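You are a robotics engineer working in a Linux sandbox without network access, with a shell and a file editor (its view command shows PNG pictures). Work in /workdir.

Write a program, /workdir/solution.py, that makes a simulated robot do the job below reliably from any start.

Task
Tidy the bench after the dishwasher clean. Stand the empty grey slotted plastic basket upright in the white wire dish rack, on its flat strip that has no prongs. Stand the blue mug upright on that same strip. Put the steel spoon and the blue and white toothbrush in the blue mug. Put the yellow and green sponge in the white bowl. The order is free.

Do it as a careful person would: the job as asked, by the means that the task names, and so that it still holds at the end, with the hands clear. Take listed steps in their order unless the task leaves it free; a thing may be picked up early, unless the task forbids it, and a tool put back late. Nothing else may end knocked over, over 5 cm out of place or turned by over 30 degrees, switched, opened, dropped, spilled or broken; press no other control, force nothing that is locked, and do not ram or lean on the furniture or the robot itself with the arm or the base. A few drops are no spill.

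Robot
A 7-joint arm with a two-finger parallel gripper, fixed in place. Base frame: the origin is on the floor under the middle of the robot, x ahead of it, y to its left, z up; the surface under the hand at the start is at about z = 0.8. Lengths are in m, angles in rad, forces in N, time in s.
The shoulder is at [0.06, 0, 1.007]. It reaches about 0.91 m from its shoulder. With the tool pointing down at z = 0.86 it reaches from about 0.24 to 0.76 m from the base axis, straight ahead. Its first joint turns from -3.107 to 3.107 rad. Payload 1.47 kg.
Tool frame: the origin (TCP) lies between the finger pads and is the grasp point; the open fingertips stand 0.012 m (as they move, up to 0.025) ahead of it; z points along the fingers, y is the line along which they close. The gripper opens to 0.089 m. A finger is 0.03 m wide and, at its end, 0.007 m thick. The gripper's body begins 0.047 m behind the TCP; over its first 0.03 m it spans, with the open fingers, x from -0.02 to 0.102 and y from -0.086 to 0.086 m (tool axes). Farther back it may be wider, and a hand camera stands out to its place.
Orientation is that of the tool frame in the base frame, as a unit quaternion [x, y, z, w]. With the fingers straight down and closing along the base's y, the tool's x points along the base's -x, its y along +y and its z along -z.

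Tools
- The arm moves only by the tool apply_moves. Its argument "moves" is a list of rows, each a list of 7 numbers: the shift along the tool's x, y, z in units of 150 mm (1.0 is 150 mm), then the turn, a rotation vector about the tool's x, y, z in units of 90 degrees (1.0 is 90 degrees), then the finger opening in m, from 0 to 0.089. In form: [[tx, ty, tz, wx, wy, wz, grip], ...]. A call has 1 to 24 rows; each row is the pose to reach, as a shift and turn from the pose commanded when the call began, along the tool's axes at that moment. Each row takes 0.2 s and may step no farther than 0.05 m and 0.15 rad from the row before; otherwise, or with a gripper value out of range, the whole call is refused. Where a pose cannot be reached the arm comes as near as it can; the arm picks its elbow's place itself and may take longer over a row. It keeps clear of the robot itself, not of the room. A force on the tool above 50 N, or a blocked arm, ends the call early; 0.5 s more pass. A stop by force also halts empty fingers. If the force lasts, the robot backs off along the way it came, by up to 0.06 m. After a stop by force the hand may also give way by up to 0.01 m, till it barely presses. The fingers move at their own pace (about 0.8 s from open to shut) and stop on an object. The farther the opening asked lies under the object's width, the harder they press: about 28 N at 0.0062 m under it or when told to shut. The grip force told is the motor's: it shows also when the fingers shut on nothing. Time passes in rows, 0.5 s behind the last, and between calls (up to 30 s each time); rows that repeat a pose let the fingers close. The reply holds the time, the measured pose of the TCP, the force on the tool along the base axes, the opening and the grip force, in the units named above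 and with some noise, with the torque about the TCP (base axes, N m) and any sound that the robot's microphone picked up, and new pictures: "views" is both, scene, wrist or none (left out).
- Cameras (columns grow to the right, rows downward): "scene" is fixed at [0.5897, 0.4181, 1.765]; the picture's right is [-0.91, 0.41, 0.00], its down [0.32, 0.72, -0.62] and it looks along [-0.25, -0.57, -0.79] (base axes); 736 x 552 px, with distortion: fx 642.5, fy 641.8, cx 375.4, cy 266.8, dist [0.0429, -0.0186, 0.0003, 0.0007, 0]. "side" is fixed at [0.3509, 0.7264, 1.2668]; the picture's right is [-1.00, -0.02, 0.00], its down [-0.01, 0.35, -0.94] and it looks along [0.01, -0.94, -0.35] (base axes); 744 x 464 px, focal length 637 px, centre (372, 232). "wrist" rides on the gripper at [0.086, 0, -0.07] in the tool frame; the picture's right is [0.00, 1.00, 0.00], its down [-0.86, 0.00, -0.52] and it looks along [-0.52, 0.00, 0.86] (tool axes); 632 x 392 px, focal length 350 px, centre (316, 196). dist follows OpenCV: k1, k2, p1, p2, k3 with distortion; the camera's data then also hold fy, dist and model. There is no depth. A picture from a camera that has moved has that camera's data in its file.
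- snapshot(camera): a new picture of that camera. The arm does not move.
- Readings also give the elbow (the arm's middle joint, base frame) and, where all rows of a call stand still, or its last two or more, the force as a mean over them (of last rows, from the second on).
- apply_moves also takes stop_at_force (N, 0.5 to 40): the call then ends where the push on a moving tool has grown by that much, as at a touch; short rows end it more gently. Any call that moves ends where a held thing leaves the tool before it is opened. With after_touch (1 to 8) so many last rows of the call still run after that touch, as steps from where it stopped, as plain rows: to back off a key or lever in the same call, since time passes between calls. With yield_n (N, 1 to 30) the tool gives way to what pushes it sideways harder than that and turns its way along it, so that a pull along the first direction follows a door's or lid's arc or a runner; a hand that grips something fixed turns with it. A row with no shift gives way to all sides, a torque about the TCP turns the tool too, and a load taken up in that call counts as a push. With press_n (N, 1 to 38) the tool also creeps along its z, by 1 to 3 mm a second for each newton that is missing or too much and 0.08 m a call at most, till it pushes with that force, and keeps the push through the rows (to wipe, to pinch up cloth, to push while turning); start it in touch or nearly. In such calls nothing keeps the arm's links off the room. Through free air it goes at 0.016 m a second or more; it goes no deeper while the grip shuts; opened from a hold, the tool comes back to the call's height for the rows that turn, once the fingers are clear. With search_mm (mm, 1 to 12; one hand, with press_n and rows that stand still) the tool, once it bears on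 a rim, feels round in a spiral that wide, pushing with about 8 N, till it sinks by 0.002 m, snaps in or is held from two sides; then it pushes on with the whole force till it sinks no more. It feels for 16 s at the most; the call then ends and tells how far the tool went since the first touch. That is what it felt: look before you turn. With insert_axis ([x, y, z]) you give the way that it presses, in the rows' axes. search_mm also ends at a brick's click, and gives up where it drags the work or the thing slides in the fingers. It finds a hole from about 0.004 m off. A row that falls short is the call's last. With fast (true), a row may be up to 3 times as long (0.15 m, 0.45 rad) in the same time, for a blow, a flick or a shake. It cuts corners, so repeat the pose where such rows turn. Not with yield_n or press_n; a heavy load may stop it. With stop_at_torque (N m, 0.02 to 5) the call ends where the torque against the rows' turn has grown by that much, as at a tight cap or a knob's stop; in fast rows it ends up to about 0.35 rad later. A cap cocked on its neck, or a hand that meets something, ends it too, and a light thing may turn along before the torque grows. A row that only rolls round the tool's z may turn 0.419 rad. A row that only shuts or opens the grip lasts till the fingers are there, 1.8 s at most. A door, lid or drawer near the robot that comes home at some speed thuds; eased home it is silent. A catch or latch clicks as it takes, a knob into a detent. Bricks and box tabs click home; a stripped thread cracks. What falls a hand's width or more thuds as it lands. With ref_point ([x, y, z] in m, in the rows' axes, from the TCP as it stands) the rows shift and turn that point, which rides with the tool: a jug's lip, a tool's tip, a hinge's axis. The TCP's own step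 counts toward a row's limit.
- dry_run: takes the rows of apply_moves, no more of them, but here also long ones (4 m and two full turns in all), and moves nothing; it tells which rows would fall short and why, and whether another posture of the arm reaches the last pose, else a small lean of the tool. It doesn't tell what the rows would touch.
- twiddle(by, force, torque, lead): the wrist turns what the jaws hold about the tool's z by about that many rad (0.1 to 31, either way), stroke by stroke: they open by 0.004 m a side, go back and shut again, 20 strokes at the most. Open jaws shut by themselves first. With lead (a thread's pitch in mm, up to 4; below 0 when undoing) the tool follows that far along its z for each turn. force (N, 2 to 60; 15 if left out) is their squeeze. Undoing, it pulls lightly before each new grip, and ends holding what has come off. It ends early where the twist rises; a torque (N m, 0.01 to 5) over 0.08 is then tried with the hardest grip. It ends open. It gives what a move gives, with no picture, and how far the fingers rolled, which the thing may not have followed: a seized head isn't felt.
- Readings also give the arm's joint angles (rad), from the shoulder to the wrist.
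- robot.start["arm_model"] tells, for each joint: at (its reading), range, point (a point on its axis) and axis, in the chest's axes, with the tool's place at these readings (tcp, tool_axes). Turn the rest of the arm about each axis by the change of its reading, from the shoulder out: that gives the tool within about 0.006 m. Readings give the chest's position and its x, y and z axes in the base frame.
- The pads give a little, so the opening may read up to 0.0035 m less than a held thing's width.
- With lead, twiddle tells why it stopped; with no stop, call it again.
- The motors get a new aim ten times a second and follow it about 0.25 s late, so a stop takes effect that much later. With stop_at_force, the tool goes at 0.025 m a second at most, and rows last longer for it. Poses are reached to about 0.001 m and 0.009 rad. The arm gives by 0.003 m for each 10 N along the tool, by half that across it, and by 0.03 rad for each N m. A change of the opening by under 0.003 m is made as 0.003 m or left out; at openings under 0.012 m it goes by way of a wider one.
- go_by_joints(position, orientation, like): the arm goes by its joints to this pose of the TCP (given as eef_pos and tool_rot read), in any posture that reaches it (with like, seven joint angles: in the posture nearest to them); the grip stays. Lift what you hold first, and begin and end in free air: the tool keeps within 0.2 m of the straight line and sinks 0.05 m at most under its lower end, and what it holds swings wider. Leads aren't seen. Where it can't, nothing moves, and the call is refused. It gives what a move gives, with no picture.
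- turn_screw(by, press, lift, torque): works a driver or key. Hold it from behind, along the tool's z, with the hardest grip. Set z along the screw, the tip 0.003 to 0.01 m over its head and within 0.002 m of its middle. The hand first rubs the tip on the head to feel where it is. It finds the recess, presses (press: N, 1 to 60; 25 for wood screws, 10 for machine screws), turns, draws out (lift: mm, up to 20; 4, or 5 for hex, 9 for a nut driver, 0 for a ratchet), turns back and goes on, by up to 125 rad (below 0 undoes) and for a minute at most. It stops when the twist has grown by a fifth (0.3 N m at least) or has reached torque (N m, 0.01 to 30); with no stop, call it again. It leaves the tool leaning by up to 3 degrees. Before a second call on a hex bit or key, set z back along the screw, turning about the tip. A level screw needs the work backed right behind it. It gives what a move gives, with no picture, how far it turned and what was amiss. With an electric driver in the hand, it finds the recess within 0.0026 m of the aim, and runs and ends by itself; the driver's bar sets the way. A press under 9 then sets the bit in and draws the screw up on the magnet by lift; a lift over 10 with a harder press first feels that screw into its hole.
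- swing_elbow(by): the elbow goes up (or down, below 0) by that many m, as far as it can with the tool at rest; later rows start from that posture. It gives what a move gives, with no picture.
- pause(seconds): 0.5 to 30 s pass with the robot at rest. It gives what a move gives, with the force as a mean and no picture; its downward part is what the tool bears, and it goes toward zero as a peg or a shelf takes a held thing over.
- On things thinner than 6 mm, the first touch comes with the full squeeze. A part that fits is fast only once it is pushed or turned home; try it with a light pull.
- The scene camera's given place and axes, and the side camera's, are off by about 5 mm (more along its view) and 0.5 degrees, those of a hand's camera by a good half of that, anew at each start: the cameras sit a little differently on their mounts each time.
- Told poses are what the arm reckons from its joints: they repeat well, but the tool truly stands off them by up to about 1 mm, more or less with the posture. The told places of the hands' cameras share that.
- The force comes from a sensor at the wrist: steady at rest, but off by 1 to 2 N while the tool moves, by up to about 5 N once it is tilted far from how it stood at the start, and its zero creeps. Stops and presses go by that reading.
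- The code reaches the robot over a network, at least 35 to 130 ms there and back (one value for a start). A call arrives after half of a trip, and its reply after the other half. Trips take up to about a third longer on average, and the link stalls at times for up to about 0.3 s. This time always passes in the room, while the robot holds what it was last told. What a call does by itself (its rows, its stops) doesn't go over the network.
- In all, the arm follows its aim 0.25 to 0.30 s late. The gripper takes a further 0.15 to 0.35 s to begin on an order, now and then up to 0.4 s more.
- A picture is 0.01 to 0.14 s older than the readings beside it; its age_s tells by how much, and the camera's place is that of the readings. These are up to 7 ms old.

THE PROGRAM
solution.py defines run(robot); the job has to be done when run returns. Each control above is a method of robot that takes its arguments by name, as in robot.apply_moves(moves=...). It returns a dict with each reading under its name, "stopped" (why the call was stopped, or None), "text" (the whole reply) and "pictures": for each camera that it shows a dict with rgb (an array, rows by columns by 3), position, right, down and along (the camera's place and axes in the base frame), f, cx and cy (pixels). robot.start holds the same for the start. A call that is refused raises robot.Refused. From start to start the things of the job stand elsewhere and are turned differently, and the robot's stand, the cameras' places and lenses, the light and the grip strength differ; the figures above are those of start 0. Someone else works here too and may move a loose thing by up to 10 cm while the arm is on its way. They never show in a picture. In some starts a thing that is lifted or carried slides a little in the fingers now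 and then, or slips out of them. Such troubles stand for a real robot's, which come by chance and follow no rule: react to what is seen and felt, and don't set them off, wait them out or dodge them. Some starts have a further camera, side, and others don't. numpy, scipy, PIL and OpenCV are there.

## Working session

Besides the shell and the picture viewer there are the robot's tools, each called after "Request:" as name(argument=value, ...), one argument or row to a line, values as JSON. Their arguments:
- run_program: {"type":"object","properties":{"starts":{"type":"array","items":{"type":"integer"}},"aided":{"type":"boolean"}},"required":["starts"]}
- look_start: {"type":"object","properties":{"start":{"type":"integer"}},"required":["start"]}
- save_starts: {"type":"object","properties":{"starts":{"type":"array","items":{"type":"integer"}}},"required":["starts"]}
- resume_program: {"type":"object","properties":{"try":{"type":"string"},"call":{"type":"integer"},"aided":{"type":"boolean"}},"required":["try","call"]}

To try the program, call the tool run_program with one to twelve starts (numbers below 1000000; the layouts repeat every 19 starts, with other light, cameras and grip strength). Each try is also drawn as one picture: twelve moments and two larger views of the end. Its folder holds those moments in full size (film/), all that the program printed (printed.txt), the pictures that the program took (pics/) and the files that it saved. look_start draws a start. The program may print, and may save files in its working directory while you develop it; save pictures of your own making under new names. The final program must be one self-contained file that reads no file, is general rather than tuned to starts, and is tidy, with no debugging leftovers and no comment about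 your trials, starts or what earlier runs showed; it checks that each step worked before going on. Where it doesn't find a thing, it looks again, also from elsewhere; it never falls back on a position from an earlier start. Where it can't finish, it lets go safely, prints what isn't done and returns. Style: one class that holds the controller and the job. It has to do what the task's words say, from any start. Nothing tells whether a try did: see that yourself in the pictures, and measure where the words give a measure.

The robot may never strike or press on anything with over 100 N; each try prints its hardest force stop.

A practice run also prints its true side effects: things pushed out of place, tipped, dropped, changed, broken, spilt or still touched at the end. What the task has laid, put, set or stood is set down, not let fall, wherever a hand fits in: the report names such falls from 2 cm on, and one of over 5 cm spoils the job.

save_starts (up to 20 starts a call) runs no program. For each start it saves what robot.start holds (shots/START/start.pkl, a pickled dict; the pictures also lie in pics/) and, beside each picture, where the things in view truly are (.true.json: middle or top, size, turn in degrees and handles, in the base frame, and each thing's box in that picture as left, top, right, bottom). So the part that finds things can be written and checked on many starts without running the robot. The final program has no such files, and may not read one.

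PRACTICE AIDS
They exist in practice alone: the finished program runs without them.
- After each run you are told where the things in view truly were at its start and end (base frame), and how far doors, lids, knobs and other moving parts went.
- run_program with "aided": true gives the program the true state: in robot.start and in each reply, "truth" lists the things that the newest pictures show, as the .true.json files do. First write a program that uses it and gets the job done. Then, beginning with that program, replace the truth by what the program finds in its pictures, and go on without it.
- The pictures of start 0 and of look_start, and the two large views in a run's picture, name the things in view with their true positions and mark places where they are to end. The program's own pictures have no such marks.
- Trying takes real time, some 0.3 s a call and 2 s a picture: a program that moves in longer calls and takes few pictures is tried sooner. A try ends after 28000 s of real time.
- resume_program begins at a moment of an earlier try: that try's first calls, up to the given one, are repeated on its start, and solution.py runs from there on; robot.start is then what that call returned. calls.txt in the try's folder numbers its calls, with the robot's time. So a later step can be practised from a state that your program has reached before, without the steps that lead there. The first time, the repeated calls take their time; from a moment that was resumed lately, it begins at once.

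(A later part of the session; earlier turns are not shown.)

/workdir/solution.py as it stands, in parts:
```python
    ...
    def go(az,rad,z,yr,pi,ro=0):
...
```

```bash
mkdir -p /workdir/src; cd /workdir; cat > src/a_geometry.py <<'E'
import itertools

import cv2
import numpy as np
from scipy.optimize import minimize
from scipy.spatial.transform import Rotation

# A pose is [x, y, z, yaw, pitch, roll]: with all angles zero the fingers point down and the
# camera side of the hand points along x; pitch swings the fingers toward the camera side.
# A spot is [x, y, z, yaw]: where a thing's foot stands and how the thing is turned.

BENCH = 0.8                 # height of the bench top
SHOULDER = np.array([0.06, 0.0, 1.007])
WIDE = 0.089                # full opening of the fingers
TIP = 0.025                 # nearly shut fingertips stand this far ahead of the TCP
CLEAR = 1.08                # an empty hand at this height passes over all things of the job
MAX_TWIST = np.radians(176)  # the hand's yaw against the direction of the arm

RACK_FLOOR = 0.024          # heights over a thing's foot, and other sizes
RACK_RIM = 0.122
STRIP = 0.083               # the flat strip's middle line, from the middle of the rack
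CROSS_WIRES = np.r_[np.linspace(-0.172, 0.094, 10), 0.142, 0.172]
BASKET_RIM = 0.12
BASKET_HANDLE = 0.175
MUG_RADIUS = 0.039
MUG_HEIGHT = 0.095
MUG_FLOOR = 0.007
BOWL_RADIUS = 0.075
BOWL_HEIGHT = 0.068
SPONGE_HEIGHT = 0.032
HALF_UTENSIL = 0.095


def wrap(angle):
    return (angle + np.pi) % (2 * np.pi) - np.pi


def heading(yaw):
    return np.array([np.cos(yaw), np.sin(yaw), 0.0])


def axes(pose):
    """The tool's axes at a pose, as the columns of a matrix."""
    return Rotation.from_euler("ZYX", [pose[3], -pose[4], pose[5] + np.pi]).as_matrix()


def pose_from(position, rotation):
    yaw, pitch, roll = rotation.as_euler("ZYX")
    return np.array([*position, yaw, -pitch, wrap(roll - np.pi)])


def shifted(pose, by):
    return pose + np.r_[by, 0, 0, 0]


def at_height(pose, z):
    return np.r_[pose[:2], z, pose[3:]]


def azimuth(point):
    return np.arctan2(point[1] - SHOULDER[1], point[0] - SHOULDER[0])


def radius(point):
    return np.linalg.norm(point[:2] - SHOULDER[:2])


def to_polar(pose):
    turn = azimuth(pose)
    return np.array([turn, radius(pose), pose[2], wrap(pose[3] - turn), pose[4], pose[5]])


def from_polar(polar):
    x, y, _ = SHOULDER + polar[1] * heading(polar[0])
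    return np.array([x, y, polar[2], polar[3] + polar[0], polar[4], polar[5]])


def between(start, goal, step, turn):
    """Poses from start to goal that swing round the shoulder and never wind the wrist up."""
    a, b = to_polar(start), to_polar(goal)
    swing, outward, upward, twist, pitch, roll = b - a
    length = np.linalg.norm([swing * max(a[1], b[1]), outward, upward])
    angle = np.linalg.norm([swing + twist, pitch, roll])
    count = int(max(length / step, angle / turn)) + 1
    return [from_polar(a + (b - a) * k / count) for k in range(1, count + 1)]


def stretch(pose):
    """How far the wrist is from the shoulder at a pose; the straight arm spans 0.649 m."""
    fingers = axes(pose)[:, 2]
    flange = pose[:3] - 0.247 * fingers - SHOULDER
    along = flange @ fingers
    return np.hypot(along, np.linalg.norm(flange - along * fingers) - 0.076)


def leaned(pose, most=np.radians(45)):
    """The pose, leaned away from the robot just enough to be in easy reach."""
    sideways = heading(azimuth(pose) - np.pi / 2)
    for lean in np.arange(0, most + 1e-6, np.radians(2.5)):
        turned = Rotation.from_rotvec(lean * sideways) * Rotation.from_matrix(axes(pose))
        result = pose_from(pose[:3], turned)
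        if stretch(result) < 0.622:
            break
    return result


def placed(points, spot):
    """Points of a thing's own frame, in the base frame."""
    c, s = np.cos(spot[3]), np.sin(spot[3])
    return np.asarray(points) @ np.array([[c, s, 0], [-s, c, 0], [0, 0, 1]]) + spot[:3]


def line(*corners, step=0.008):
    """Points along the straight pieces that join the corners."""
    corners = np.array(corners, float)
    return np.vstack([np.linspace(a, b, int(np.linalg.norm(b - a) / step) + 2)
                      for a, b in zip(corners, corners[1:])])


def rectangle(x, y, z, step=0.008):
    return line((x, y, z), (-x, y, z), (-x, -y, z), (x, -y, z), (x, y, z), step=step)


def ring(r, z, count=36):
    angles = np.arange(count) * 2 * np.pi / count
    return np.column_stack([r * np.cos(angles), r * np.sin(angles), np.full(count, z)])


# The outlines that the hand has to keep clear of, each in its thing's own frame.
OUTLINES = {
    "rack": np.vstack([rectangle(0.207, 0.157, RACK_RIM), rectangle(0.203, 0.153, 0.07)]
                      + [line((x, 0.0, 0.075), (x, 0.1, 0.075)) for x in CROSS_WIRES[:10]]),
    "basket": np.vstack([rectangle(0.095, 0.045, z) for z in (0.01, 0.04, 0.08, BASKET_RIM)]
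                        + [line((-0.103, 0, 0.12), (-0.103, 0, 0.135), (-0.05, 0, 0.18),
                                (0.05, 0, 0.18), (0.103, 0, 0.135), (0.103, 0, 0.12))]),
    "mug": np.vstack([ring(MUG_RADIUS, z) for z in (0.01, 0.035, 0.065, MUG_HEIGHT)]
                     + [line((0.045, 0, 0.085), (0.075, 0, 0.075), (0.075, 0, 0.03))]),
    "bowl": np.vstack([ring(BOWL_RADIUS, BOWL_HEIGHT, 60), ring(0.06, 0.035)]),
    "sponge": np.vstack([rectangle(0.045, 0.03, z) for z in (0.01, SPONGE_HEIGHT)]),
    "spoon": line((-HALF_UTENSIL, 0, 0.008), (HALF_UTENSIL, 0, 0.008)),
    "toothbrush": line((-HALF_UTENSIL, 0, 0.008), (HALF_UTENSIL, 0, 0.008)),
}


def clearance(pose, opening, points):
    """The gap between the hand and the nearest of the points; below 0 if one lies inside it."""
    half = opening / 2
    boxes = np.array([
        [[-0.015, half, -0.02], [0.015, half + 0.011, TIP - 1.6 * opening ** 2]],  # finger
        [[-0.016, half, -0.047], [0.016, half + 0.035, -0.015]],                   # knuckle
        [[-0.02, -0.1, -0.08], [0.025, half + 0.042, -0.047]],                     # palm
        [[-0.063, -0.1, -0.16], [0.045, 0.06, -0.08]],                             # body
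        [[-0.05, -0.1, -0.3], [0.05, 0.05, -0.16]],                                # wrist
        [[0.045, -0.1, -0.11], [0.105, 0.022, -0.052]],                            # camera
    ])
    local = (points - pose[:3]) @ axes(pose)
    local[:, 1] = np.abs(local[:, 1])
    outside = np.maximum(boxes[:, :1] - local, local - boxes[:, 1:])
    gaps = np.linalg.norm(np.maximum(outside, 0), axis=2) + np.minimum(outside.max(axis=2), 0)
    return gaps.min()
E
cat > src/c_job.py <<'E'
class BenchTidier:
    """The arm's controller and the job."""

    def __init__(self, robot):
        self.robot = robot
        self.state = robot.start
        self.opening = WIDE
        self.holding = None
        self.known = {}
        self.slots = None
        self.lean = None

    # ---- The arm's kinematics

    def forward(self, joints):
        """The tool's place and axes, and each joint's point and axis, at these joint angles."""
        model = self.robot.start["arm_model"]
        points, spins = np.array(model["point"]), np.array(model["axis"])
        turns = Rotation.from_rotvec(spins * (joints - model["at"])[:, None]).as_matrix()
        turn, shift = np.eye(3), np.array(self.robot.start["chest position"])
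        for i, point in enumerate(points.copy()):
            points[i], spins[i] = turn @ point + shift, turn @ spins[i]
            shift = shift + turn @ (point - turns[i] @ point)
            turn = turn @ turns[i]
        return turn @ model["tcp"] + shift, turn @ np.transpose(model["tool_axes"]), points, spins

    def follow(self, joints, pose, free=np.ones(7)):
        """The joint angles that reach a nearby pose with the least motion, or None."""
        goal = axes(pose)
        for _ in range(8):
            place, turn, points, spins = self.forward(joints)
            error = np.r_[pose[:3] - place, Rotation.from_matrix(goal @ turn.T).as_rotvec()]
            if np.linalg.norm(error) < 0.002:
                return joints
            jacobian = np.vstack([np.cross(spins, place - points).T, spins.T]) * free
            damped = jacobian @ jacobian.T + 1e-4 * np.eye(6)
            joints = joints + jacobian.T @ np.linalg.solve(damped, error)
        return None

    def posture(self, pose):
        """The joint angles with the elbow straight up at a pose, or None."""
        polar = to_polar(pose)
        joints = np.array([polar[0], 0, 0, 1.6, 0, 1.55, -polar[3]])
        place, turn = self.forward(joints)[:2]
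        for step in between(pose_from(place, Rotation.from_matrix(turn)), pose, 0.1, 0.3):
            joints = self.follow(joints, step, free=np.array([1, 1, 0, 1, 1, 1, 1]))
            if joints is None:
                return None
        return joints

    def reachable(self, route):
        """Whether the arm can follow a route with its wrist bent and its elbow in front."""
        if any(stretch(pose) > 0.636 or abs(to_polar(pose)[3]) > MAX_TWIST for pose in route):
            return False
        joints = self.posture(route[0])
        for start, goal in zip(route, route[1:]):
            for pose in between(start, goal, 0.06, 0.2):
                joints = None if joints is None else self.follow(joints, pose)
                if joints is None or not (joints[1] > -0.7 and joints[3] < 2.7
                                          and 0.3 < joints[5] < 2.6 and abs(joints[6]) < 3.11):
                    return False
        return True

    def best(self, plans):
        """The cheapest of the (cost, route, ...) plans that the arm can follow."""
        for plan in sorted(plans, key=lambda plan: plan[0]):
            if self.reachable(plan[1]):
                return plan[1:]
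        raise RuntimeError("no way within the arm's reach")

    # ---- Moving

    def here(self):
        return pose_from(self.state["eef_pos"], Rotation.from_quat(self.state["tool_rot"]))

    def send(self, poses, **options):
        """One call of apply_moves through the poses; returns why it stopped, if it did."""
        start = self.here()
        turn = axes(start)
        rows = [[*((pose[:3] - start[:3]) @ turn / 0.15),
                 *(Rotation.from_matrix(turn.T @ axes(pose)).as_rotvec() / (np.pi / 2)),
                 self.opening] for pose in poses]
        self.state = self.robot.apply_moves(moves=np.array(rows).tolist(), **options)
        if self.holding and not self.gripped():
            name, self.holding = self.holding, None
            raise RuntimeError(f"the {name} slipped from the fingers")
        return self.state["stopped"]

    def move(self, *goals, step=0.03):
        """Goes through free air, by way of each of the goals."""
        turn = min(0.11, 5 * step)
        poses, start = [], self.here()
        for goal in goals:
            poses += between(start, goal, step, turn)
            start = goal
        for first in range(0, len(poses), 24):
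            rows = poses[first:first + 24]
            stopped = self.send(rows)
            if stopped or np.linalg.norm(self.here()[:3] - rows[-1][:3]) > 0.012:
                raise RuntimeError(f"the arm stopped short ({stopped})")

    def feel(self, goal, step=0.005, force=5):
        """Goes slowly toward the goal; returns whether something was touched on the way."""
        while True:
            poses = between(self.here(), goal, step, 0.03)
            if self.send(poses[:24], stop_at_force=force):
                return True
            if len(poses) <= 24:
                return False

    def fingers(self, opening):
        self.opening = opening
        self.send([self.here()] * 3)

    def gripped(self):
        return self.state["gripper_width"] > self.opening + 0.0015 and self.state["grip_force"] > 2

    def grip(self, name, opening, widths):
        self.fingers(opening)
        print('grip', name, self.state["gripper_width"], self.state["grip_force"])
        if not (self.gripped() and widths[0] < self.state["gripper_width"] < widths[1]):
            raise RuntimeError(f"the fingers missed the {name}")
        self.holding = name

    def release(self, opening):
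        self.holding = None
        self.fingers(opening)

    def straighten(self):
        """Brings the elbow back up where it has drifted aside."""
        pose = self.here()
        joints = self.posture(pose)
        if joints is not None and np.abs(joints - self.state["joint angles"]).max() > 0.3:
            self.by_joints(pose, joints)

    def by_joints(self, pose, joints):
        self.state = self.robot.go_by_joints(
            position=pose[:3].tolist(), like=joints.tolist(),
            orientation=Rotation.from_matrix(axes(pose)).as_quat().tolist())

    def travel(self, goal):
        """Takes the empty hand to a pose, over everything on the bench."""
        start = self.here()
        route = [leaned(at_height(pose, max(pose[2], CLEAR))) for pose in (start, goal)]
        middle = (to_polar(route[0]) + to_polar(route[1])) / 2
        if abs(to_polar(start)[3] - to_polar(goal)[3]) > 1 or abs(start[4] - goal[4]) > 0.6:
            route.insert(1, leaned(from_polar(np.r_[middle[0], np.clip(middle[1], 0.36, 0.55), middle[2:4], 0, 0])))
        self.move(*route, step=0.04)
        self.straighten()
        self.move(goal)

    # ---- Looking

    def view_of(self, spot, height=1.1):
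        """A pose from which the hand's camera looks down on a spot."""
        far = radius(spot)
        distance = np.clip(far - 0.04, 0.33, 0.66)
        pitch = np.radians(31) + np.arctan2(far - distance - 0.04, height + 0.1 - spot[2])
        pitch = min(pitch, np.interp(distance, [0.33, 0.45], np.radians([8, 45])))
        return from_polar([azimuth(spot), distance, height, 0, pitch, 0])

    def obstacles(self, *but):
        return np.vstack([placed(OUTLINES[name], spot) for name, spot in self.known.items()
                          if name not in but])

    def find(self, name):
        self.travel(self.view_of(self.known[name]))
        return self.see(name)

    def approach(self, name, plan, opening):
        """Hovers over a thing until it is seen where the plan expects it, then goes down to it."""
        self.find(name)
        for _ in range(4):
            spot = self.known[name]
            route, *more = plan(spot)
            self.travel(route[0])
            seen = self.see(name)
            turn = wrap(seen[3] - spot[3])
            if np.linalg.norm(seen[:2] - spot[:2]) < 0.015 and abs(turn) < 0.15:
                local = placed(route[1][:3] - spot[:3], [0, 0, 0, -spot[3]])
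                route[1] = np.r_[placed(local, seen), route[1][3] + turn, route[1][4:]]
                self.opening = opening
                self.move(shifted(route[1], [0, 0, 0.05]), step=0.02)
                return route, *more
        raise RuntimeError(f"the {name} does not stay where it was seen")

    def set_down(self, pose, opening):
        """Lowers the held thing until it stands, expected at this pose, and lets it go."""
        touched = self.feel(shifted(pose, [0, 0, 0.008])) or self.feel(shifted(pose, [0, 0, -0.012]), step=0.002)
        print('set down', touched, (self.here() - pose)[:3].round(4), self.state['wrist_force'])
        self.release(opening)

    # ---- The job

    def choose_slots(self):
        """Shares the strip out: the mug at the end nearer the robot, the basket behind it."""
        rack = self.known["rack"]
        ends = [radius(placed([x, -STRIP, 0], rack)) for x in (-0.14, 0.14)]
        self.slots = {"mug": -0.142, "basket": 0.04} if ends[0] < ends[1] else {"mug": 0.118, "basket": -0.062}

    def on_strip(self, along):
        return placed([along, -STRIP, RACK_FLOOR], self.known["rack"])

    def plan_basket(self, spot):
        along = self.slots["basket"]
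        handle = [0, 0, BASKET_HANDLE - 0.003]
        others = self.obstacles("basket")
        high = BENCH + RACK_RIM + BASKET_HANDLE + 0.03
        plans = []
        for pitch, grasp_turn, set_turn in itertools.product(np.radians([0, 15, 25, 35, 45]), (0, np.pi), (0, np.pi)):
            grasp = np.r_[spot[:3] + handle, spot[3] + grasp_turn, pitch, 0]
            down = np.r_[self.on_strip(along) + handle, self.known["rack"][3] + set_turn, pitch, 0]
            over = at_height(np.r_[self.on_strip(-0.6 * along), down[3:]], high)
            route = [leaned(shifted(grasp, [0, 0, 0.12])), grasp, shifted(grasp, [0, 0, 0.03]),
                     leaned(at_height(grasp, high)), leaned(over), shifted(down, [0, 0, 0.03]), down]
            cost = pitch + 0.3 * abs(to_polar(grasp)[3] - to_polar(down)[3]) + 20 * max(stretch(down) - 0.61, 0)
            plans.append((cost + crowding(grasp, 0.06, others), route))
        return self.best(plans)

    def do_basket(self):
        self.find("rack")
        self.choose_slots()
        route, = self.approach("basket", self.plan_basket, 0.06)
        if self.feel(route[1]):
            raise RuntimeError("the fingers met something above the basket's handle")
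        self.grip("basket", 0, (0.004, 0.02))
        self.move(shifted(route[1], [0, 0, 0.03]), step=0.008)
        self.move(*route[3:6], step=0.02)
        self.set_down(route[6], 0.05)
        self.move(leaned(shifted(route[6], np.array([0, 0, 0.03]) - 0.07 * axes(route[6])[:, 2])), step=0.02)
        self.fingers(WIDE)
        self.find("basket")

    def plan_mug(self, spot):
        rack, along = self.known["rack"], self.slots["mug"]
        others = self.obstacles("mug")
        inward = 0 if along < 0 else np.pi
        high = BENCH + RACK_RIM + MUG_HEIGHT + 0.015
        plans = []
        for pitch, pinch, side, handle in itertools.product(
                np.radians([0, 12, 24]), np.radians(np.arange(45, 316, 15)), (1, -1), np.radians([-30, 0, 20, 40])):
            goal = np.r_[self.on_strip(along), rack[3] + inward - np.sign(along) * handle]
            rim = (MUG_RADIUS - 0.004) * heading(pinch) + [0, 0, MUG_HEIGHT - 0.01]
            grasp, down = (np.r_[placed(rim, s), s[3] + pinch + side * np.pi / 2, pitch, 0] for s in (spot, goal))
            route = [leaned(shifted(grasp, [0, 0, 0.12])), grasp, shifted(grasp, [0, 0, 0.03]),
                     leaned(at_height(grasp, high)), leaned(at_height(down, high)), shifted(down, [0, 0, 0.05]), down]
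            twists = to_polar(grasp)[3], to_polar(down)[3]
            cost = (pitch + 0.2 * abs(twists[0] - twists[1]) + 0.1 * abs(twists[0]) + 0.5 * abs(handle - np.radians(30))
                    + 0.3 * abs(np.sin(pinch)) + 20 * max(stretch(down) - 0.61, 0))
            plans.append((cost + crowding(grasp, 0.04, others) + crowding(down, 0.03, others), route))
        return self.best(plans)

    def do_mug(self):
        route, = self.approach("mug", self.plan_mug, 0.04)
        if self.feel(route[1]):
            raise RuntimeError("the fingers met something above the mug's wall")
        self.grip("mug", 0, (0.002, 0.016))
        self.move(shifted(route[1], [0, 0, 0.03]), step=0.008)
        self.move(*route[3:5], step=0.02)
        if self.feel(route[5]):
            raise RuntimeError("the mug met something above the rack's floor")
        self.set_down(route[6], 0.03)
        self.move(leaned(shifted(route[6], [0, 0, 0.07])), step=0.015)
        self.travel(self.view_of(self.known["rack"]))
        self.fingers(WIDE)
        self.see("mug")

    def plan_utensil(self, spot, length):
        """The end that the spot's yaw points to goes down; it is held this far from that end."""
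        mug = self.known["mug"]
        grasp = np.r_[placed([HALF_UTENSIL - length, 0, TIP], spot), spot[3] + np.pi, 0, 0]
        polar = to_polar(grasp)
        polar[3] = np.clip(polar[3], 0.01 - MAX_TWIST, MAX_TWIST - 0.01)
        grasp = from_polar(polar)
        others = self.obstacles("spoon", "toothbrush")
        end = np.array([-length, 0, TIP - 0.005])
        plans = []
        for twist, pitch in itertools.product(np.radians(np.arange(-100, 101, 10)), np.radians([72, 66])):
            yaw = azimuth(mug) + twist

            def tool(back, z, tilt):
                angles = [yaw, tilt, 0]
                return np.r_[mug[:3] - back * heading(yaw) + [0, 0, z] - axes([0, 0, 0, *angles]) @ end, angles]
            over = tool(0.003, MUG_HEIGHT + 0.025, np.radians(78))
            inside = tool(0.003, MUG_HEIGHT - 0.015, np.radians(78))
            down = tool(0.02, MUG_FLOOR, pitch)
            lifted = at_height(grasp, 1.0)
            turned = np.r_[lifted[:3], azimuth(lifted) + twist, 0, 0]
            tilted = np.r_[over[:3] - 0.1 * heading(yaw) + [0, 0, 0.03], yaw, np.radians(45), 0]
            route = [shifted(grasp, [0, 0, 0.12]), grasp, lifted, turned, tilted, over, inside, down]
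            cost = (0.1 * abs(twist - polar[3]) + abs(abs(twist) - np.radians(50)) + np.radians(72) - pitch
                    + crowding(down, 0.03, others, 0.02))
            if self.lean is not None:
                cost += 3 * abs(wrap(yaw - self.lean))
            plans.append((cost, route))
        return self.best(plans)

    def do_utensil(self, name):
        length = {"spoon": 0.135, "toothbrush": 0.128}[name]
        self.find("mug")
        route, = self.approach(name, lambda spot: self.plan_utensil(spot, length), 0.036)
        touched = self.feel(shifted(route[1], [0, 0, 0.006])) or self.feel(shifted(route[1], [0, 0, -0.006]), step=0.0015, force=3)
        print('bench', touched, (self.here() - route[1])[:3].round(4), self.state['wrist_force'])
        self.move(at_height(route[1], self.here()[2] + 0.0015))
        print(self.here()[2], self.state['wrist_force'])
        self.grip(name, 0, (0.001, 0.016))
        self.move(shifted(route[1], [0, 0, 0.03]), step=0.008)
        self.robot.snapshot(camera="wrist")
        self.move(*route[2:5], step=0.025)
        self.robot.snapshot(camera="wrist")
        self.move(route[5], step=0.02)
        self.robot.snapshot(camera="scene")
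        if self.feel(route[6], force=4):
            raise RuntimeError(f"the {name} met the mug's rim")
        touched = self.feel(route[7], force=4) or self.feel(shifted(route[7], [0, 0, -0.01]), step=0.002, force=4)
        print('in', touched, (self.here() - route[7])[:3].round(4), self.state['wrist_force'], self.state['gripper_width'])
        self.robot.snapshot(camera="scene")
        self.release(0.035)
        self.lean = route[7][3]
        pose = self.here()
        back = shifted(pose, [0, 0, 0.02] - 0.07 * axes(pose)[:, 2])
        self.move(back, step=0.015)
        self.move(np.r_[back[:2], CLEAR, back[3], np.radians(30), 0])
        self.fingers(WIDE)

    def plan_sponge(self, spot):
        bowl = self.known["bowl"]
        others = self.obstacles("sponge")
        plans = []
        for turn, pitch, twist in itertools.product((0, np.pi), np.radians([0, 15, 30]), np.radians([0, -20, 20])):
            grasp = leaned(np.r_[spot[:3] + [0, 0, 0.03], spot[3] + turn, pitch, 0])
            down = leaned(np.r_[bowl[:3] - 0.008 * heading(azimuth(bowl)) + [0, 0, 0.05], azimuth(bowl) + twist, grasp[4], 0])
            route = [leaned(shifted(grasp, [0, 0, 0.12])), grasp, leaned(at_height(grasp, 0.93)),
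                     leaned(at_height(down, 0.93)), down]
            cost = pitch + abs(twist) + 1.5 * abs(down[4] - grasp[4]) + abs(grasp[5]) + 0.1 * abs(to_polar(grasp)[3])
            plans.append((cost + crowding(grasp, WIDE, others), route))
        return self.best(plans)

    def do_sponge(self):
        self.find("bowl")
        route, = self.approach("sponge", self.plan_sponge, WIDE)
        print(np.round(route, 3))
        if self.feel(route[1]):
            raise RuntimeError("the fingers met something beside the sponge")
        self.grip("sponge", 0.045, (0.04, 0.07))
        self.move(shifted(route[1], [0, 0, 0.03]), step=0.008)
        self.move(*route[2:4], step=0.02)
        self.robot.snapshot(camera="wrist")
        self.set_down(route[4], 0.072)
        pose = self.here()
        self.move(leaned(shifted(pose, [0, 0, 0.04] - 0.06 * axes(pose)[:, 2])), step=0.015)
        self.fingers(WIDE)
        self.find("bowl")

    def recover(self):
        self.release(min(WIDE, self.state["gripper_width"] + 0.025))
        self.move(leaned(at_height(self.here(), max(CLEAR, self.here()[2]))))
        self.fingers(WIDE)

    def tidy(self):
        pose = from_polar([azimuth(self.here()), 0.45, 1.2, 0, np.radians(31), 0])
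        self.by_joints(pose, self.posture(pose))
        self.survey()
        for step in (self.do_basket, self.do_mug, lambda: self.do_utensil("spoon"),
                     lambda: self.do_utensil("toothbrush"), self.do_sponge):
            for _ in range(3):
                try:
                    step()
                    break
                except RuntimeError as trouble:
                    print("TROUBLE", self.state["time"], trouble, self.state["stopped"], self.here().round(3))
                    self.robot.snapshot(camera="scene")
                    self.recover()
                    self.survey()
        self.travel(from_polar([0, 0.42, 1.2, 0, 0.3, 0]))


def crowding(pose, opening, points, margin=0.025):
    """A cost that grows as the hand comes nearer to the points than the margin."""
    return 4 * (max(margin - clearance(pose, opening, points), 0) / margin) ** 2


def run(robot):
    BenchTidier(robot).tidy()
E
cat > src/z_aided.py <<'E'

import pickle
NAMES = {'cutlery basket': 'basket', 'drainer': 'rack', 'used mug': 'mug', 'spoon': 'spoon', 'toothbrush': 'toothbrush', 'sponge': 'sponge', 'used cereal bowl': 'bowl'}
def true_spots(things):
    out = {}
    for t in things:
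        n = NAMES.get(t['name'])
        if not n: continue
        if n == 'sponge':
            c = np.array(t['corners']); e = max((c[1] - c[0])[:2], (c[2] - c[1])[:2], key=np.linalg.norm)
            out[n] = np.r_[t['centre'][:2], t['centre'][2] - .016, np.arctan2(e[1], e[0]) % np.pi]; continue
        y = np.radians(t['yaw'])
        if n == 'rack': out[n] = np.r_[(np.array(t['top']) + STRIP * heading(y + np.pi / 2))[:2], .8, y]; continue
        p = np.r_[t['centre'][:2], max(t['foot_top_z'][0], .8)]
        if n == 'mug': p -= .019 * heading(y)
        if n == 'basket': y += np.pi / 2
        if n == 'toothbrush': y += np.pi; p[2] = .8
        out[n] = np.r_[p, y]
    return out
class Aided(BenchTidier):
    def survey(self):
        if not self.known: self.known.update(true_spots(self.robot.start['truth']))
        for a in (-60, -20, 20, 55):
            self.travel(from_polar([np.radians(a), .47, 1.2, 0, np.radians(33), 0]))
            self.see('rack')
    def see(self, name):
        r = self.robot.snapshot(camera='wrist')
        for n, s in true_spots(r['truth']).items():
            if n in self.known and np.linalg.norm(s[:2] - self.known[n][:2]) > .01: print('moved', n, self.state['time'], self.known[n].round(3), s.round(3), 'looking for', name)
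            self.known[n] = s
        return self.known[name]
class Logged:
    def __init__(self, robot):
        self.robot, self.start, self.Refused, self.log = robot, robot.start, robot.Refused, []
    def __getattr__(self, name):
        def call(**k):
            r = getattr(self.robot, name)(**k)
            self.log.append((name, k, {a: b for a, b in r.items() if a != 'text'}))
            return r
        return call
def run(robot):
    robot = Logged(robot)
    try: Aided(robot).tidy()
    finally: pickle.dump((robot.start, robot.log), open('log.pkl', 'wb'))
E
cat src/a_geometry.py src/c_job.py src/z_aided.py > solution.py
cat > tmp/plantest.py <<'E'
import sys,glob,json,pickle,time
sys.path.insert(0,'/workdir')
from solution import *
np.set_printoptions(precision=2,suppress=True,linewidth=200)
class R: pass
for s in range(19):
    r=R(); r.start=pickle.load(open(f'shots/{s}/start.pkl','rb'))
    j=BenchTidier(r)
    j.known=true_spots([t for f in glob.glob(f'shots/{s}/pics/*.true.json') for t in json.load(open(f))['things']])
    j.choose_slots(); out=[]; t0=time.time()
    def d(p): c=to_polar(p); return f'({c[1]:.2f} {np.degrees(c[3]):.0f} {np.degrees(c[4]):.0f} {np.degrees(c[5]):.0f})'
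    for n,f,op in [('basket',j.plan_basket,.06),('mug',j.plan_mug,.04),('spoon',lambda p:j.plan_utensil(p,.135),.036),('toothbrush',lambda p:j.plan_utensil(p,.128),.036),('sponge',j.plan_sponge,.089)]:
        try:
            route=f(j.known[n])[0]
            out.append(f"{n[:5]} {d(route[1])}{clearance(route[1],op,j.obstacles(n))*1000:.0f}>{d(route[-1])}{clearance(route[-1],.03,j.obstacles(n))*1000:.0f}")
            if n=='basket': j.known[n]=np.r_[j.on_strip(j.slots[n]),j.known['rack'][3]]
            elif n=='mug': j.known[n]=np.r_[j.on_strip(j.slots[n]),j.known[n][3]+route[-1][3]-route[1][3]]
            else: j.known.pop(n); j.lean=route[-1][3]
        except RuntimeError as e: out.append(n+' FAIL')
    print(s,*out,f'{time.time()-t0:.1f}s')
E
python3 tmp/plantest.py
```

```text
0 baske (0.51 18 15 0)115>(0.70 -30 15 0)67 mug (0.34 58 0 0)168>(0.58 114 0 0)27 spoon (0.38 -140 0 0)36>(0.55 -50 72 0)17 toothbrush FAIL spong (0.50 70 15 0)11>(0.65 0 15 0)17 1.0s
1 baske (0.61 10 25 0)113>(0.73 -39 25 0)67 mug (0.37 -10 0 0)87>(0.64 104 0 0)27 spoon (0.45 -154 0 0)12>(0.60 -50 72 0)26 tooth (0.39 -69 0 0)82>(0.60 -50 72 0)20 spong (0.71 19 30 0)43>(0.80 0 30 0)12 0.9s
2 baske (0.66 9 35 0)111>(0.77 -42 35 0)67 mug (0.52 80 0 0)210>(0.67 135 0 0)23 spoon (0.49 -157 0 0)36>(0.64 -50 72 0)26 tooth (0.47 41 0 0)100>(0.64 -50 72 0)20 spong (0.69 76 -0 0)26>(0.84 0 40 0)5 1.0s
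3 baske (0.60 6 15 0)115>(0.70 -42 15 0)67 mug (0.47 -31 0 0)134>(0.61 100 0 0)27 spoon (0.42 -160 0 0)36>(0.57 -50 72 0)25 tooth (0.53 15 0 0)94>(0.57 -50 72 0)20 spong (0.74 65 18 -7)23>(0.78 0 21 0)15 0.9s
4 baske (0.56 28 45 0)110>(0.79 -26 45 0)67 mug (0.29 -112 24 0)116>(0.66 -60 24 0)27 spoon (0.45 -131 0 0)36>(0.63 -40 72 0)22 toothbrush FAIL spong (0.56 12 15 0)37>(0.71 0 15 0)17 1.0s
5 baske (0.53 23 25 0)113>(0.75 -28 25 0)67 mug (0.34 -32 0 0)135>(0.62 117 0 0)27 spoon (0.41 -135 0 0)36>(0.59 -40 72 0)25 tooth (0.36 55 0 0)74>(0.59 -40 72 0)20 spong (0.49 -29 0 0)55>(0.70 -0 3 0)19 0.9s
6 baske (0.61 10 25 0)113>(0.73 -39 25 0)67 mug (0.44 11 0 0)63>(0.64 104 0 0)27 spoon (0.45 -154 0 0)34>(0.60 -50 72 0)26 tooth (0.41 38 0 0)57>(0.60 -50 72 0)20 spong (0.55 14 15 0)119>(0.81 -0 30 0)12 0.9s
7 baske (0.56 12 15 0)115>(0.70 -36 15 0)67 mug (0.43 48 0 0)287>(0.60 107 0 0)27 spoon (0.40 -151 0 0)36>(0.57 -50 72 0)26 toothbrush FAIL spong (0.69 4 15 0)11>(0.74 0 15 0)17 0.9s
8 baske (0.51 18 15 0)98>(0.70 -30 15 0)67 mug (0.41 -16 0 0)78>(0.58 114 0 0)27 spoon (0.38 -140 0 0)36>(0.55 -50 72 0)17 toothbrush FAIL spong (0.55 6 -0 0)55>(0.71 0 5 0)19 0.9s
9 baske (0.60 6 15 0)115>(0.70 -42 15 0)67 mug (0.35 153 0 0)104>(0.60 119 0 0)24 spoon (0.42 -160 0 0)36>(0.57 -50 72 0)25 tooth (0.37 -51 0 0)33>(0.57 -50 72 0)20 spong (0.62 -64 15 0)73>(0.78 0 22 0)15 0.9s
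10 baske (0.62 15 35 0)112>(0.77 -37 35 0)67 mug (0.42 -31 0 0)97>(0.66 136 0 0)24 spoon (0.47 -149 0 0)36>(0.64 -50 72 0)26 toothbrush FAIL spong (0.62 -3 15 0)65>(0.81 0 30 0)12 1.0s
11 baske (0.62 15 35 0)112>(0.77 -37 35 0)67 mug (0.39 -4 0 0)83>(0.67 122 0 0)23 spoon (0.47 -149 0 0)36>(0.64 -50 72 0)26 tooth (0.51 82 0 0)128>(0.64 -50 72 0)20 spong (0.71 -24 30 0)60>(0.80 0 30 0)12 1.0s
12 baske (0.55 29 25 0)105>(0.75 -28 25 0)67 mug (0.36 166 0 0)147>(0.61 137 0 0)24 spoon (0.42 -130 0 0)35>(0.59 -40 72 0)25 tooth (0.41 35 0 0)121>(0.59 -40 72 0)20 spong (0.61 -57 -0 0)27>(0.70 -0 3 0)19 1.0s
13 baske (0.65 5 25 0)114>(0.73 -45 25 0)67 mug (0.56 88 0 0)90>(0.65 98 0 0)27 spoon (0.47 -163 0 0)36>(0.62 -50 72 0)22 tooth (0.40 -89 0 0)147>(0.61 -50 72 0)20 spong (0.72 -19 30 0)74>(0.83 0 38 0)7 1.0s
14 baske (0.60 21 35 0)111>(0.79 -32 35 0)67 mug (0.46 7 12 0)117>(0.66 -33 12 0)24 spoon (0.46 -140 0 0)36>(0.64 -50 72 0)19 tooth (0.43 24 0 0)165>(0.64 -50 72 0)19 spong (0.75 28 11 -6)28>(0.77 0 19 0)16 1.0s
15 baske (0.54 -21 0 0)114>(0.49 -53 0 0)70 mug (0.56 14 12 0)107>(0.44 -66 12 0)24 spoon FAIL toothbrush FAIL spong (0.60 -63 -0 0)106>(0.72 0 7 0)18 1.1s
16 baske (0.51 18 15 0)115>(0.70 -30 15 0)67 mug (0.33 29 0 0)92>(0.58 114 0 0)27 spoon (0.38 -140 0 0)36>(0.55 -50 72 0)17 toothbrush FAIL spong (0.68 15 -0 0)50>(0.68 0 -0 0)20 0.9s
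17 baske (0.49 13 15 0)115>(0.66 -32 15 0)67 mug (0.27 -130 24 0)87>(0.55 -69 24 0)27 spoon (0.34 -146 0 0)23>(0.51 -50 72 0)21 toothbrush FAIL spong (0.57 -31 -0 0)57>(0.67 0 -0 0)20 1.0s
18 baske (0.53 23 25 0)113>(0.75 -28 25 0)67 mug (0.32 95 24 0)130>(0.61 32 24 0)10 spoon (0.41 -135 0 0)36>(0.59 -40 72 0)25 toothbrush FAIL spong (0.53 -72 -0 0)62>(0.70 -0 3 0)19 1.1s
```

```bash
cd /workdir; python3 - <<'E'
import re
s=open('src/c_job.py').read()
s=s.replace("""            lifted = at_height(grasp, 1.0)
            turned = np.r_[lifted[:3], azimuth(lifted) + twist, 0, 0]
            tilted = np.r_[over[:3] - 0.1 * heading(yaw) + [0, 0, 0.03], yaw, np.radians(45), 0]
            route = [shifted(grasp, [0, 0, 0.12]), grasp, lifted, turned, tilted, over, inside, down]""","""            lifted = at_height(grasp, 0.97)
            clear = from_polar([polar[0], max(polar[1], 0.36), 1.04, polar[3], 0, 0])
            turned = from_polar([polar[0], max(polar[1], 0.45), 1.06, twist, 0, 0])
            tilted = np.r_[over[:3] - 0.05 * heading(yaw) + [0, 0, 0.03], yaw, np.radians(45), 0]
            route = [shifted(grasp, [0, 0, 0.12]), grasp, lifted, clear, turned, tilted, over, inside, down]""")
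s=s.replace("""self.move(*route[2:5], step=0.025)
        self.robot.snapshot(camera="wrist")
        self.move(route[5], step=0.02)
        self.robot.snapshot(camera="scene")
        if self.feel(route[6], force=4):""","""self.move(*route[2:6], step=0.025)
        self.robot.snapshot(camera="wrist")
        self.move(route[6], step=0.02)
        self.robot.snapshot(camera="scene")
        if self.feel(route[7], force=4):""").replace("self.feel(route[7], force=4) or self.feel(shifted(route[7]","self.feel(route[8], force=4) or self.feel(shifted(route[8]").replace("(self.here() - route[7])","(self.here() - route[8])").replace("self.lean = route[7][3]","self.lean = route[8][3]")
s=s.replace("if ends[0] < ends[1] else","if abs(ends[0] - 0.58) < abs(ends[1] - 0.58) else")
s=s.replace("route = [leaned(at_height(pose, max(pose[2], CLEAR))) for pose in (start, goal)]","route = [above(pose) for pose in (start, goal)]")
s=s.replace("""        self.move(*route, step=0.04)
        self.straighten()""","""        self.move(leaned(at_height(start, max(start[2], 0.97))), *route, step=0.04)
        self.straighten()""")
s=s.replace("        self.move(goal)\n","        self.move(leaned(at_height(goal, max(goal[2], 0.97))), goal)\n")
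s=s.replace("def crowding(",'''def above(pose, height=CLEAR):
    """A pose in easy reach, at least this high over the given one."""
    polar = to_polar(pose)
    polar[1:3] = np.maximum(polar[1:3], [0.32, height])
    return leaned(from_polar(polar))


def crowding(''')
open('src/c_job.py','w').write(s)
E
cat src/a_geometry.py src/c_job.py src/z_aided.py > solution.py; python3 tmp/plantest.py | grep -E "FAIL|^15"
```

```text
0 baske (0.51 18 15 0)115>(0.70 -30 15 0)67 mug (0.34 58 0 0)168>(0.58 114 0 0)27 spoon (0.38 -140 0 0)36>(0.55 -50 72 0)17 toothbrush FAIL spong (0.50 70 15 0)11>(0.65 0 15 0)17 1.0s
4 baske (0.56 28 45 0)110>(0.79 -26 45 0)67 mug (0.29 -112 24 0)116>(0.66 -60 24 0)27 spoon (0.45 -131 0 0)36>(0.63 -40 72 0)22 toothbrush FAIL spong (0.56 12 15 0)37>(0.71 0 15 0)17 1.1s
7 baske (0.56 12 15 0)115>(0.70 -36 15 0)67 mug (0.43 48 0 0)287>(0.60 107 0 0)27 spoon (0.40 -151 0 0)36>(0.57 -50 72 0)26 toothbrush FAIL spong (0.69 4 15 0)11>(0.74 0 15 0)17 1.0s
8 baske (0.51 18 15 0)98>(0.70 -30 15 0)67 mug (0.41 -16 0 0)78>(0.58 114 0 0)27 spoon (0.38 -140 0 0)36>(0.55 -50 72 0)17 toothbrush FAIL spong (0.55 6 -0 0)55>(0.71 0 5 0)19 1.0s
10 baske (0.62 15 35 0)112>(0.77 -37 35 0)67 mug (0.42 -31 0 0)97>(0.66 136 0 0)24 spoon (0.47 -149 0 0)36>(0.64 -50 72 0)26 toothbrush FAIL spong (0.62 -3 15 0)65>(0.81 0 30 0)12 1.1s
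15 baske (0.54 -21 0 0)114>(0.44 -64 0 0)70 mug (0.61 -88 0 0)95>(0.57 -44 0 0)26 spoon FAIL toothbrush FAIL spong (0.60 -63 -0 0)106>(0.72 0 7 0)18 1.1s
16 baske (0.51 18 15 0)115>(0.70 -30 15 0)67 mug (0.33 29 0 0)92>(0.58 114 0 0)27 spoon (0.38 -140 0 0)36>(0.55 -50 72 0)17 toothbrush FAIL spong (0.68 15 -0 0)50>(0.68 0 -0 0)20 1.1s
17 baske (0.49 13 15 0)115>(0.66 -32 15 0)67 mug (0.27 -130 24 0)87>(0.55 -69 24 0)27 spoon (0.34 -146 0 0)23>(0.51 -50 72 0)21 toothbrush FAIL spong (0.57 -31 -0 0)57>(0.67 0 -0 0)20 1.1s
18 baske (0.53 23 25 0)113>(0.75 -28 25 0)67 mug (0.32 95 24 0)130>(0.61 32 24 0)10 spoon (0.41 -135 0 0)36>(0.59 -40 72 0)25 toothbrush FAIL spong (0.53 -72 -0 0)62>(0.70 -0 3 0)19 1.2s
```

```bash
cd /workdir; cat > tmp/dbg.py <<'E'
import sys,glob,json,pickle,time
sys.path.insert(0,'/workdir')
from solution import *
np.set_printoptions(precision=2,suppress=True,linewidth=200)
class R: pass
for s in (0,8,15):
    r=R(); r.start=pickle.load(open(f'shots/{s}/start.pkl','rb'))
    j=BenchTidier(r)
    j.known=true_spots([t for f in glob.glob(f'shots/{s}/pics/*.true.json') for t in json.load(open(f))['things']])
    j.choose_slots()
    j.known['mug']=np.r_[j.on_strip(j.slots['mug']),0]
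    j.known['basket']=np.r_[j.on_strip(j.slots['basket']),j.known['rack'][3]]
    j.best=lambda plans:min(plans,key=lambda p:p[0])[1:]
    route,=j.plan_utensil(j.known['toothbrush' if s!=15 else 'spoon'],.128)
    q=j.posture(route[0]); print(s,q)
    for a,b in zip(route,route[1:]):
        for p in between(a,b,.06,.2):
            if q is not None: q=j.follow(q,p)
        print(to_polar(b),q,round(stretch(b),2))
E
python3 tmp/dbg.py
```

```text
0 [-0.6  -0.43  0.    2.52 -0.    1.05 -0.13]
[-0.6   0.34  0.83  0.13  0.    0.  ] [-0.6  -0.19 -0.    2.7  -0.    0.62 -0.13] 0.27
[-0.6   0.34  0.97  0.13  0.    0.  ] [-0.6  -0.46  0.    2.47 -0.    1.13 -0.13] 0.33
[-0.6   0.36  1.04  0.13  0.    0.  ] [-0.6  -0.41  0.    2.23 -0.    1.32 -0.13] 0.4
[-0.6   0.45  1.06  0.87  0.    0.  ] [-0.5  -0.1  -0.09  1.89 -0.01  1.35 -0.86] 0.48
[-0.96  0.52  1.1   0.94  0.79  0.  ] [-0.69 -0.13 -0.5   1.99  0.77  1.06 -1.5 ] 0.44
[-0.88  0.55  1.07  0.87  1.36  0.  ] [-0.65  0.01 -0.6   2.18  1.59  1.18 -2.15] 0.38
[-0.88  0.55  1.03  0.87  1.36  0.  ] [-0.66  0.09 -0.61  2.2   1.65  1.23 -2.25] 0.37
[-0.89  0.55  0.96  0.87  1.26  0.  ] [-0.66  0.21 -0.61  2.22  1.67  1.21 -2.35] 0.37
8 [-0.24 -0.78  0.    2.75 -0.    1.18 -1.76]
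[-0.24  0.25  0.83  1.76  0.    0.  ] [-0.24 -0.52  0.    2.98 -0.    0.69 -1.76] 0.19
[-0.24  0.25  0.97  1.76  0.    0.  ] [-0.24 -0.8   0.    2.68 -0.    1.26 -1.76] 0.27
[-0.24  0.36  1.04  1.76  0.    0.  ] [-0.24 -0.4   0.    2.23  0.    1.32 -1.76] 0.4
[-0.24  0.45  1.06  0.87  0.    0.  ] [-0.35 -0.1   0.1   1.89  0.01  1.35 -0.88] 0.48
[-0.96  0.52  1.1   0.94  0.79  0.  ] [-0.71 -0.12 -0.48  1.99  0.77  1.06 -1.5 ] 0.44
[-0.88  0.55  1.07  0.87  1.36  0.  ] [-0.67  0.01 -0.58  2.18  1.59  1.18 -2.15] 0.38
[-0.88  0.55  1.03  0.87  1.36  0.  ] [-0.68  0.09 -0.59  2.2   1.65  1.22 -2.25] 0.37
[-0.89  0.55  0.96  0.87  1.26  0.  ] [-0.68  0.21 -0.58  2.22  1.67  1.2  -2.35] 0.37
15 [ 0.26 -0.43  0.    2.52 -0.    1.05 -2.81]
[0.26 0.34 0.83 2.81 0.   0.  ] [ 0.26 -0.18 -0.    2.7  -0.    0.62 -2.81] 0.27
[0.26 0.34 0.97 2.81 0.   0.  ] [ 0.26 -0.45 -0.    2.47 -0.    1.13 -2.81] 0.34
[0.26 0.36 1.04 2.81 0.   0.  ] [ 0.26 -0.41  0.    2.23 -0.    1.32 -2.81] 0.4
[0.26 0.45 1.06 0.7  0.   0.  ] [ 0.01 -0.1   0.23  1.88  0.02  1.36 -0.72] 0.48
[-0.75  0.51  1.1   0.76  0.79  0.  ] [-0.41 -0.28 -0.49  2.15  0.66  0.83 -1.28] 0.41
[-0.69  0.55  1.07  0.69  1.36  0.  ] [-0.14 -0.16 -0.8   2.3   1.69  0.87 -2.2 ] 0.34
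[-0.69  0.55  1.03  0.69  1.36  0.  ] [-0.14 -0.07 -0.84  2.33  1.78  0.96 -2.31] 0.33
[-0.69  0.54  0.96  0.7   1.26  0.  ] [-0.14  0.11 -0.85  2.36  1.84  1.02 -2.39] 0.33
```

```bash
cd /workdir; python3 - <<'E'
s=open('src/c_job.py').read()
s=s.replace("joints[1] > -0.7 and joints[3] < 2.7","joints[1] > -0.75 and joints[3] < 3.09")
s=s.replace("leaned(","eased(")
a=s.index("def above("); b=s.index("def crowding(")
s=s[:a]+s[b:]
s=s.replace("route = [above(pose) for pose in (start, goal)]","route = [eased(at_height(pose, max(pose[2], CLEAR))) for pose in (start, goal)]")
s=s.replace("""            lifted = at_height(grasp, 0.97)
""","""            lifted = shifted(grasp, [0, 0, 0.05])
""").replace("""from_polar([polar[0], max(polar[1], 0.36), 1.04, polar[3], 0, 0])""","eased(at_height(grasp, 1.04))")
s=s.replace("route = [shifted(grasp, [0, 0, 0.12]), grasp, lifted","route = [eased(shifted(grasp, [0, 0, 0.12])), grasp, lifted")
s=s.replace("self.move(eased(at_height(start, max(start[2], 0.97))), *route, step=0.04)","self.move(*route, step=0.04)").replace("self.move(eased(at_height(goal, max(goal[2], 0.97))), goal)","self.move(goal)")
open('src/c_job.py','w').write(s)
s=open('src/a_geometry.py').read()
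a=s.index("def leaned("); b=s.index("def placed(")
s=s[:a]+'''def eased(pose):
    """The pose made easy to reach: moved out if too near the robot, leaned out if too far."""
    polar = to_polar(pose)
    polar[1] = max(polar[1], np.interp(pose[2], [0.87, 0.95, 1.1], [0.19, 0.29, 0.33]))
    sideways = heading(polar[0] - np.pi / 2)
    for lean in np.radians(np.arange(0, 46, 2.5)):
        turned = Rotation.from_rotvec(lean * sideways) * Rotation.from_matrix(axes(pose))
        result = pose_from(from_polar(polar)[:3], turned)
        if stretch(result) < 0.622:
            break
    return result


'''+s[b:]
open('src/a_geometry.py','w').write(s)
E
cat src/a_geometry.py src/c_job.py src/z_aided.py > solution.py; python3 tmp/plantest.py | grep -E "FAIL|^15|^16"
```

```text
15 baske (0.54 -21 0 0)114>(0.44 -64 0 0)70 mug (0.61 -88 0 0)95>(0.57 -44 0 0)26 spoon (0.33 161 0 0)45>(0.54 40 72 0)17 tooth (0.29 -123 0 0)118>(0.55 69 66 0)9 spong (0.60 -63 -0 0)106>(0.72 0 7 0)18 1.2s
16 baske (0.51 18 15 0)115>(0.70 -30 15 0)67 mug (0.33 29 0 0)92>(0.58 114 0 0)27 spoon (0.38 -140 0 0)36>(0.55 -50 72 0)17 toothbrush FAIL spong (0.68 15 -0 0)50>(0.68 0 -0 0)20 1.1s
```

Request:
run_program(
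  starts=[0],
  aided=true,
)

```text
start 0: the program ran to its end; ended at 386 s after 229 calls; force stops 0; side effects: none; picture: runs/004_start0/film.png
truly, at the start (base frame, m): cutlery basket middle [0.529, -0.202, 0.891], turned -95.0 degrees; drainer top [0.407, -0.57, 0.824], turned -90.0 degrees; used mug middle [0.349, 0.114, 0.847], turned -55.0 degrees; spoon middle [0.369, -0.266, 0.809], turned -4.0 degrees; toothbrush middle [0.309, -0.174, 0.808], turned -27.0 degrees; sponge middle [0.558, -0.043, 0.816]; used cereal bowl middle [0.718, -0.065, 0.834], turned 175.0 degrees
truly, at the end (base frame, m): cutlery basket middle [0.407, -0.609, 0.915], turned -180.0 degrees; drainer top [0.407, -0.57, 0.824], turned -90.0 degrees; used mug middle [0.412, -0.444, 0.871], turned -76.0 degrees; spoon middle [0.399, -0.453, 0.907], turned 76.0 degrees; toothbrush middle [0.406, -0.438, 0.918], turned -102.0 degrees; sponge middle [0.558, -0.028, 0.816]; used cereal bowl middle [0.718, -0.065, 0.834], turned 175.0 degrees; measuring cup middle [0.574, 0.157, 0.828], turned -125.0 degrees; lid middle [0.87, -0.1, 1.027], turned -90.0 degrees
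truly, parts that move: spray bottle trigger turns from 0 (shut) to 20 (open) degrees: -0 at the start, -0 to -0 on the way, -0 at the end; kitchen scale tare button slides from 0 (shut) to 2 (open) mm: -0 at the start, -0 to -0 on the way, -0 at the end
grip basket 0.0096 28.1
set down True [ 0.0004 -0.001   0.    ] [-0.2, -0.4, -0.3]
moved basket 69.0 [ 0.529 -0.202  0.8   -0.087] [ 0.407 -0.609  0.824 -1.571] looking for basket
grip mug 0.0076 28.0
set down True [-0.0004  0.0005  0.0058] [-0.2, 0.1, -2.3]
moved mug 120.0 [ 0.338  0.13   0.8   -0.96 ] [ 0.407 -0.426  0.824 -1.326] looking for mug
bench True [ 0.0004 -0.0001 -0.0002] [-0.2, 0.1, 0.1]
0.8259 [0.0, 0.1, -0.3]
grip spoon 0.0112 27.7
in True [-0.0008 -0.0006 -0.0016] [-0.3, -1.4, -1.0] 0.0112
moved spoon 177.6 [ 0.369 -0.266  0.8   -0.07 ] [ 0.399 -0.453  0.822  1.309] looking for mug
bench True [-0.     -0.0001 -0.0004] [-0.2, 0.4, 0.2]
0.8256 [-0.2, 0.2, -0.3]
grip toothbrush 0.01 27.0
in True [-0.0001 -0.0005 -0.002 ] [-0.5, -1.4, -0.3] 0.01
moved toothbrush 225.9 [ 0.309 -0.174  0.8    2.67 ] [ 0.406 -0.438  0.8    1.361] looking for bowl
[[ 0.558 -0.043  0.95   1.132  0.262  0.   ]
 [ 0.558 -0.043  0.83   1.132  0.262  0.   ]
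 [ 0.558 -0.043  0.93   1.132  0.262  0.   ]
 [ 0.71  -0.064  0.93  -0.098  0.262  0.   ]
 [ 0.71  -0.064  0.85  -0.098  0.262  0.   ]]
grip sponge 0.0468 7.9
TROUBLE 242.6 the sponge slipped from the fingers None [ 0.557 -0.043  0.858  1.134  0.256  0.01 ]
[[ 0.559 -0.036  0.95   1.132  0.524  0.   ]
 [ 0.559 -0.036  0.83   1.132  0.524  0.   ]
 [ 0.559 -0.036  0.93   1.132  0.524  0.   ]
 [ 0.71  -0.064  0.93   0.251  0.524  0.   ]
 [ 0.71  -0.064  0.85   0.251  0.524  0.   ]]
grip sponge 0.0476 7.5
TROUBLE 296.7 the sponge slipped from the fingers None [ 0.558 -0.036  0.858  1.132  0.526  0.002]
[[ 0.558 -0.028  0.95   1.172  0.262  0.   ]
 [ 0.558 -0.028  0.83   1.172  0.262  0.   ]
 [ 0.558 -0.028  0.93   1.172  0.262  0.   ]
 [ 0.71  -0.064  0.93  -0.098  0.262  0.   ]
 [ 0.71  -0.064  0.85  -0.098  0.262  0.   ]]
grip sponge 0.0464 7.9
TROUBLE 348.2 the fingers missed the sponge None [ 0.558 -0.028  0.832  1.172  0.264 -0.005]
```

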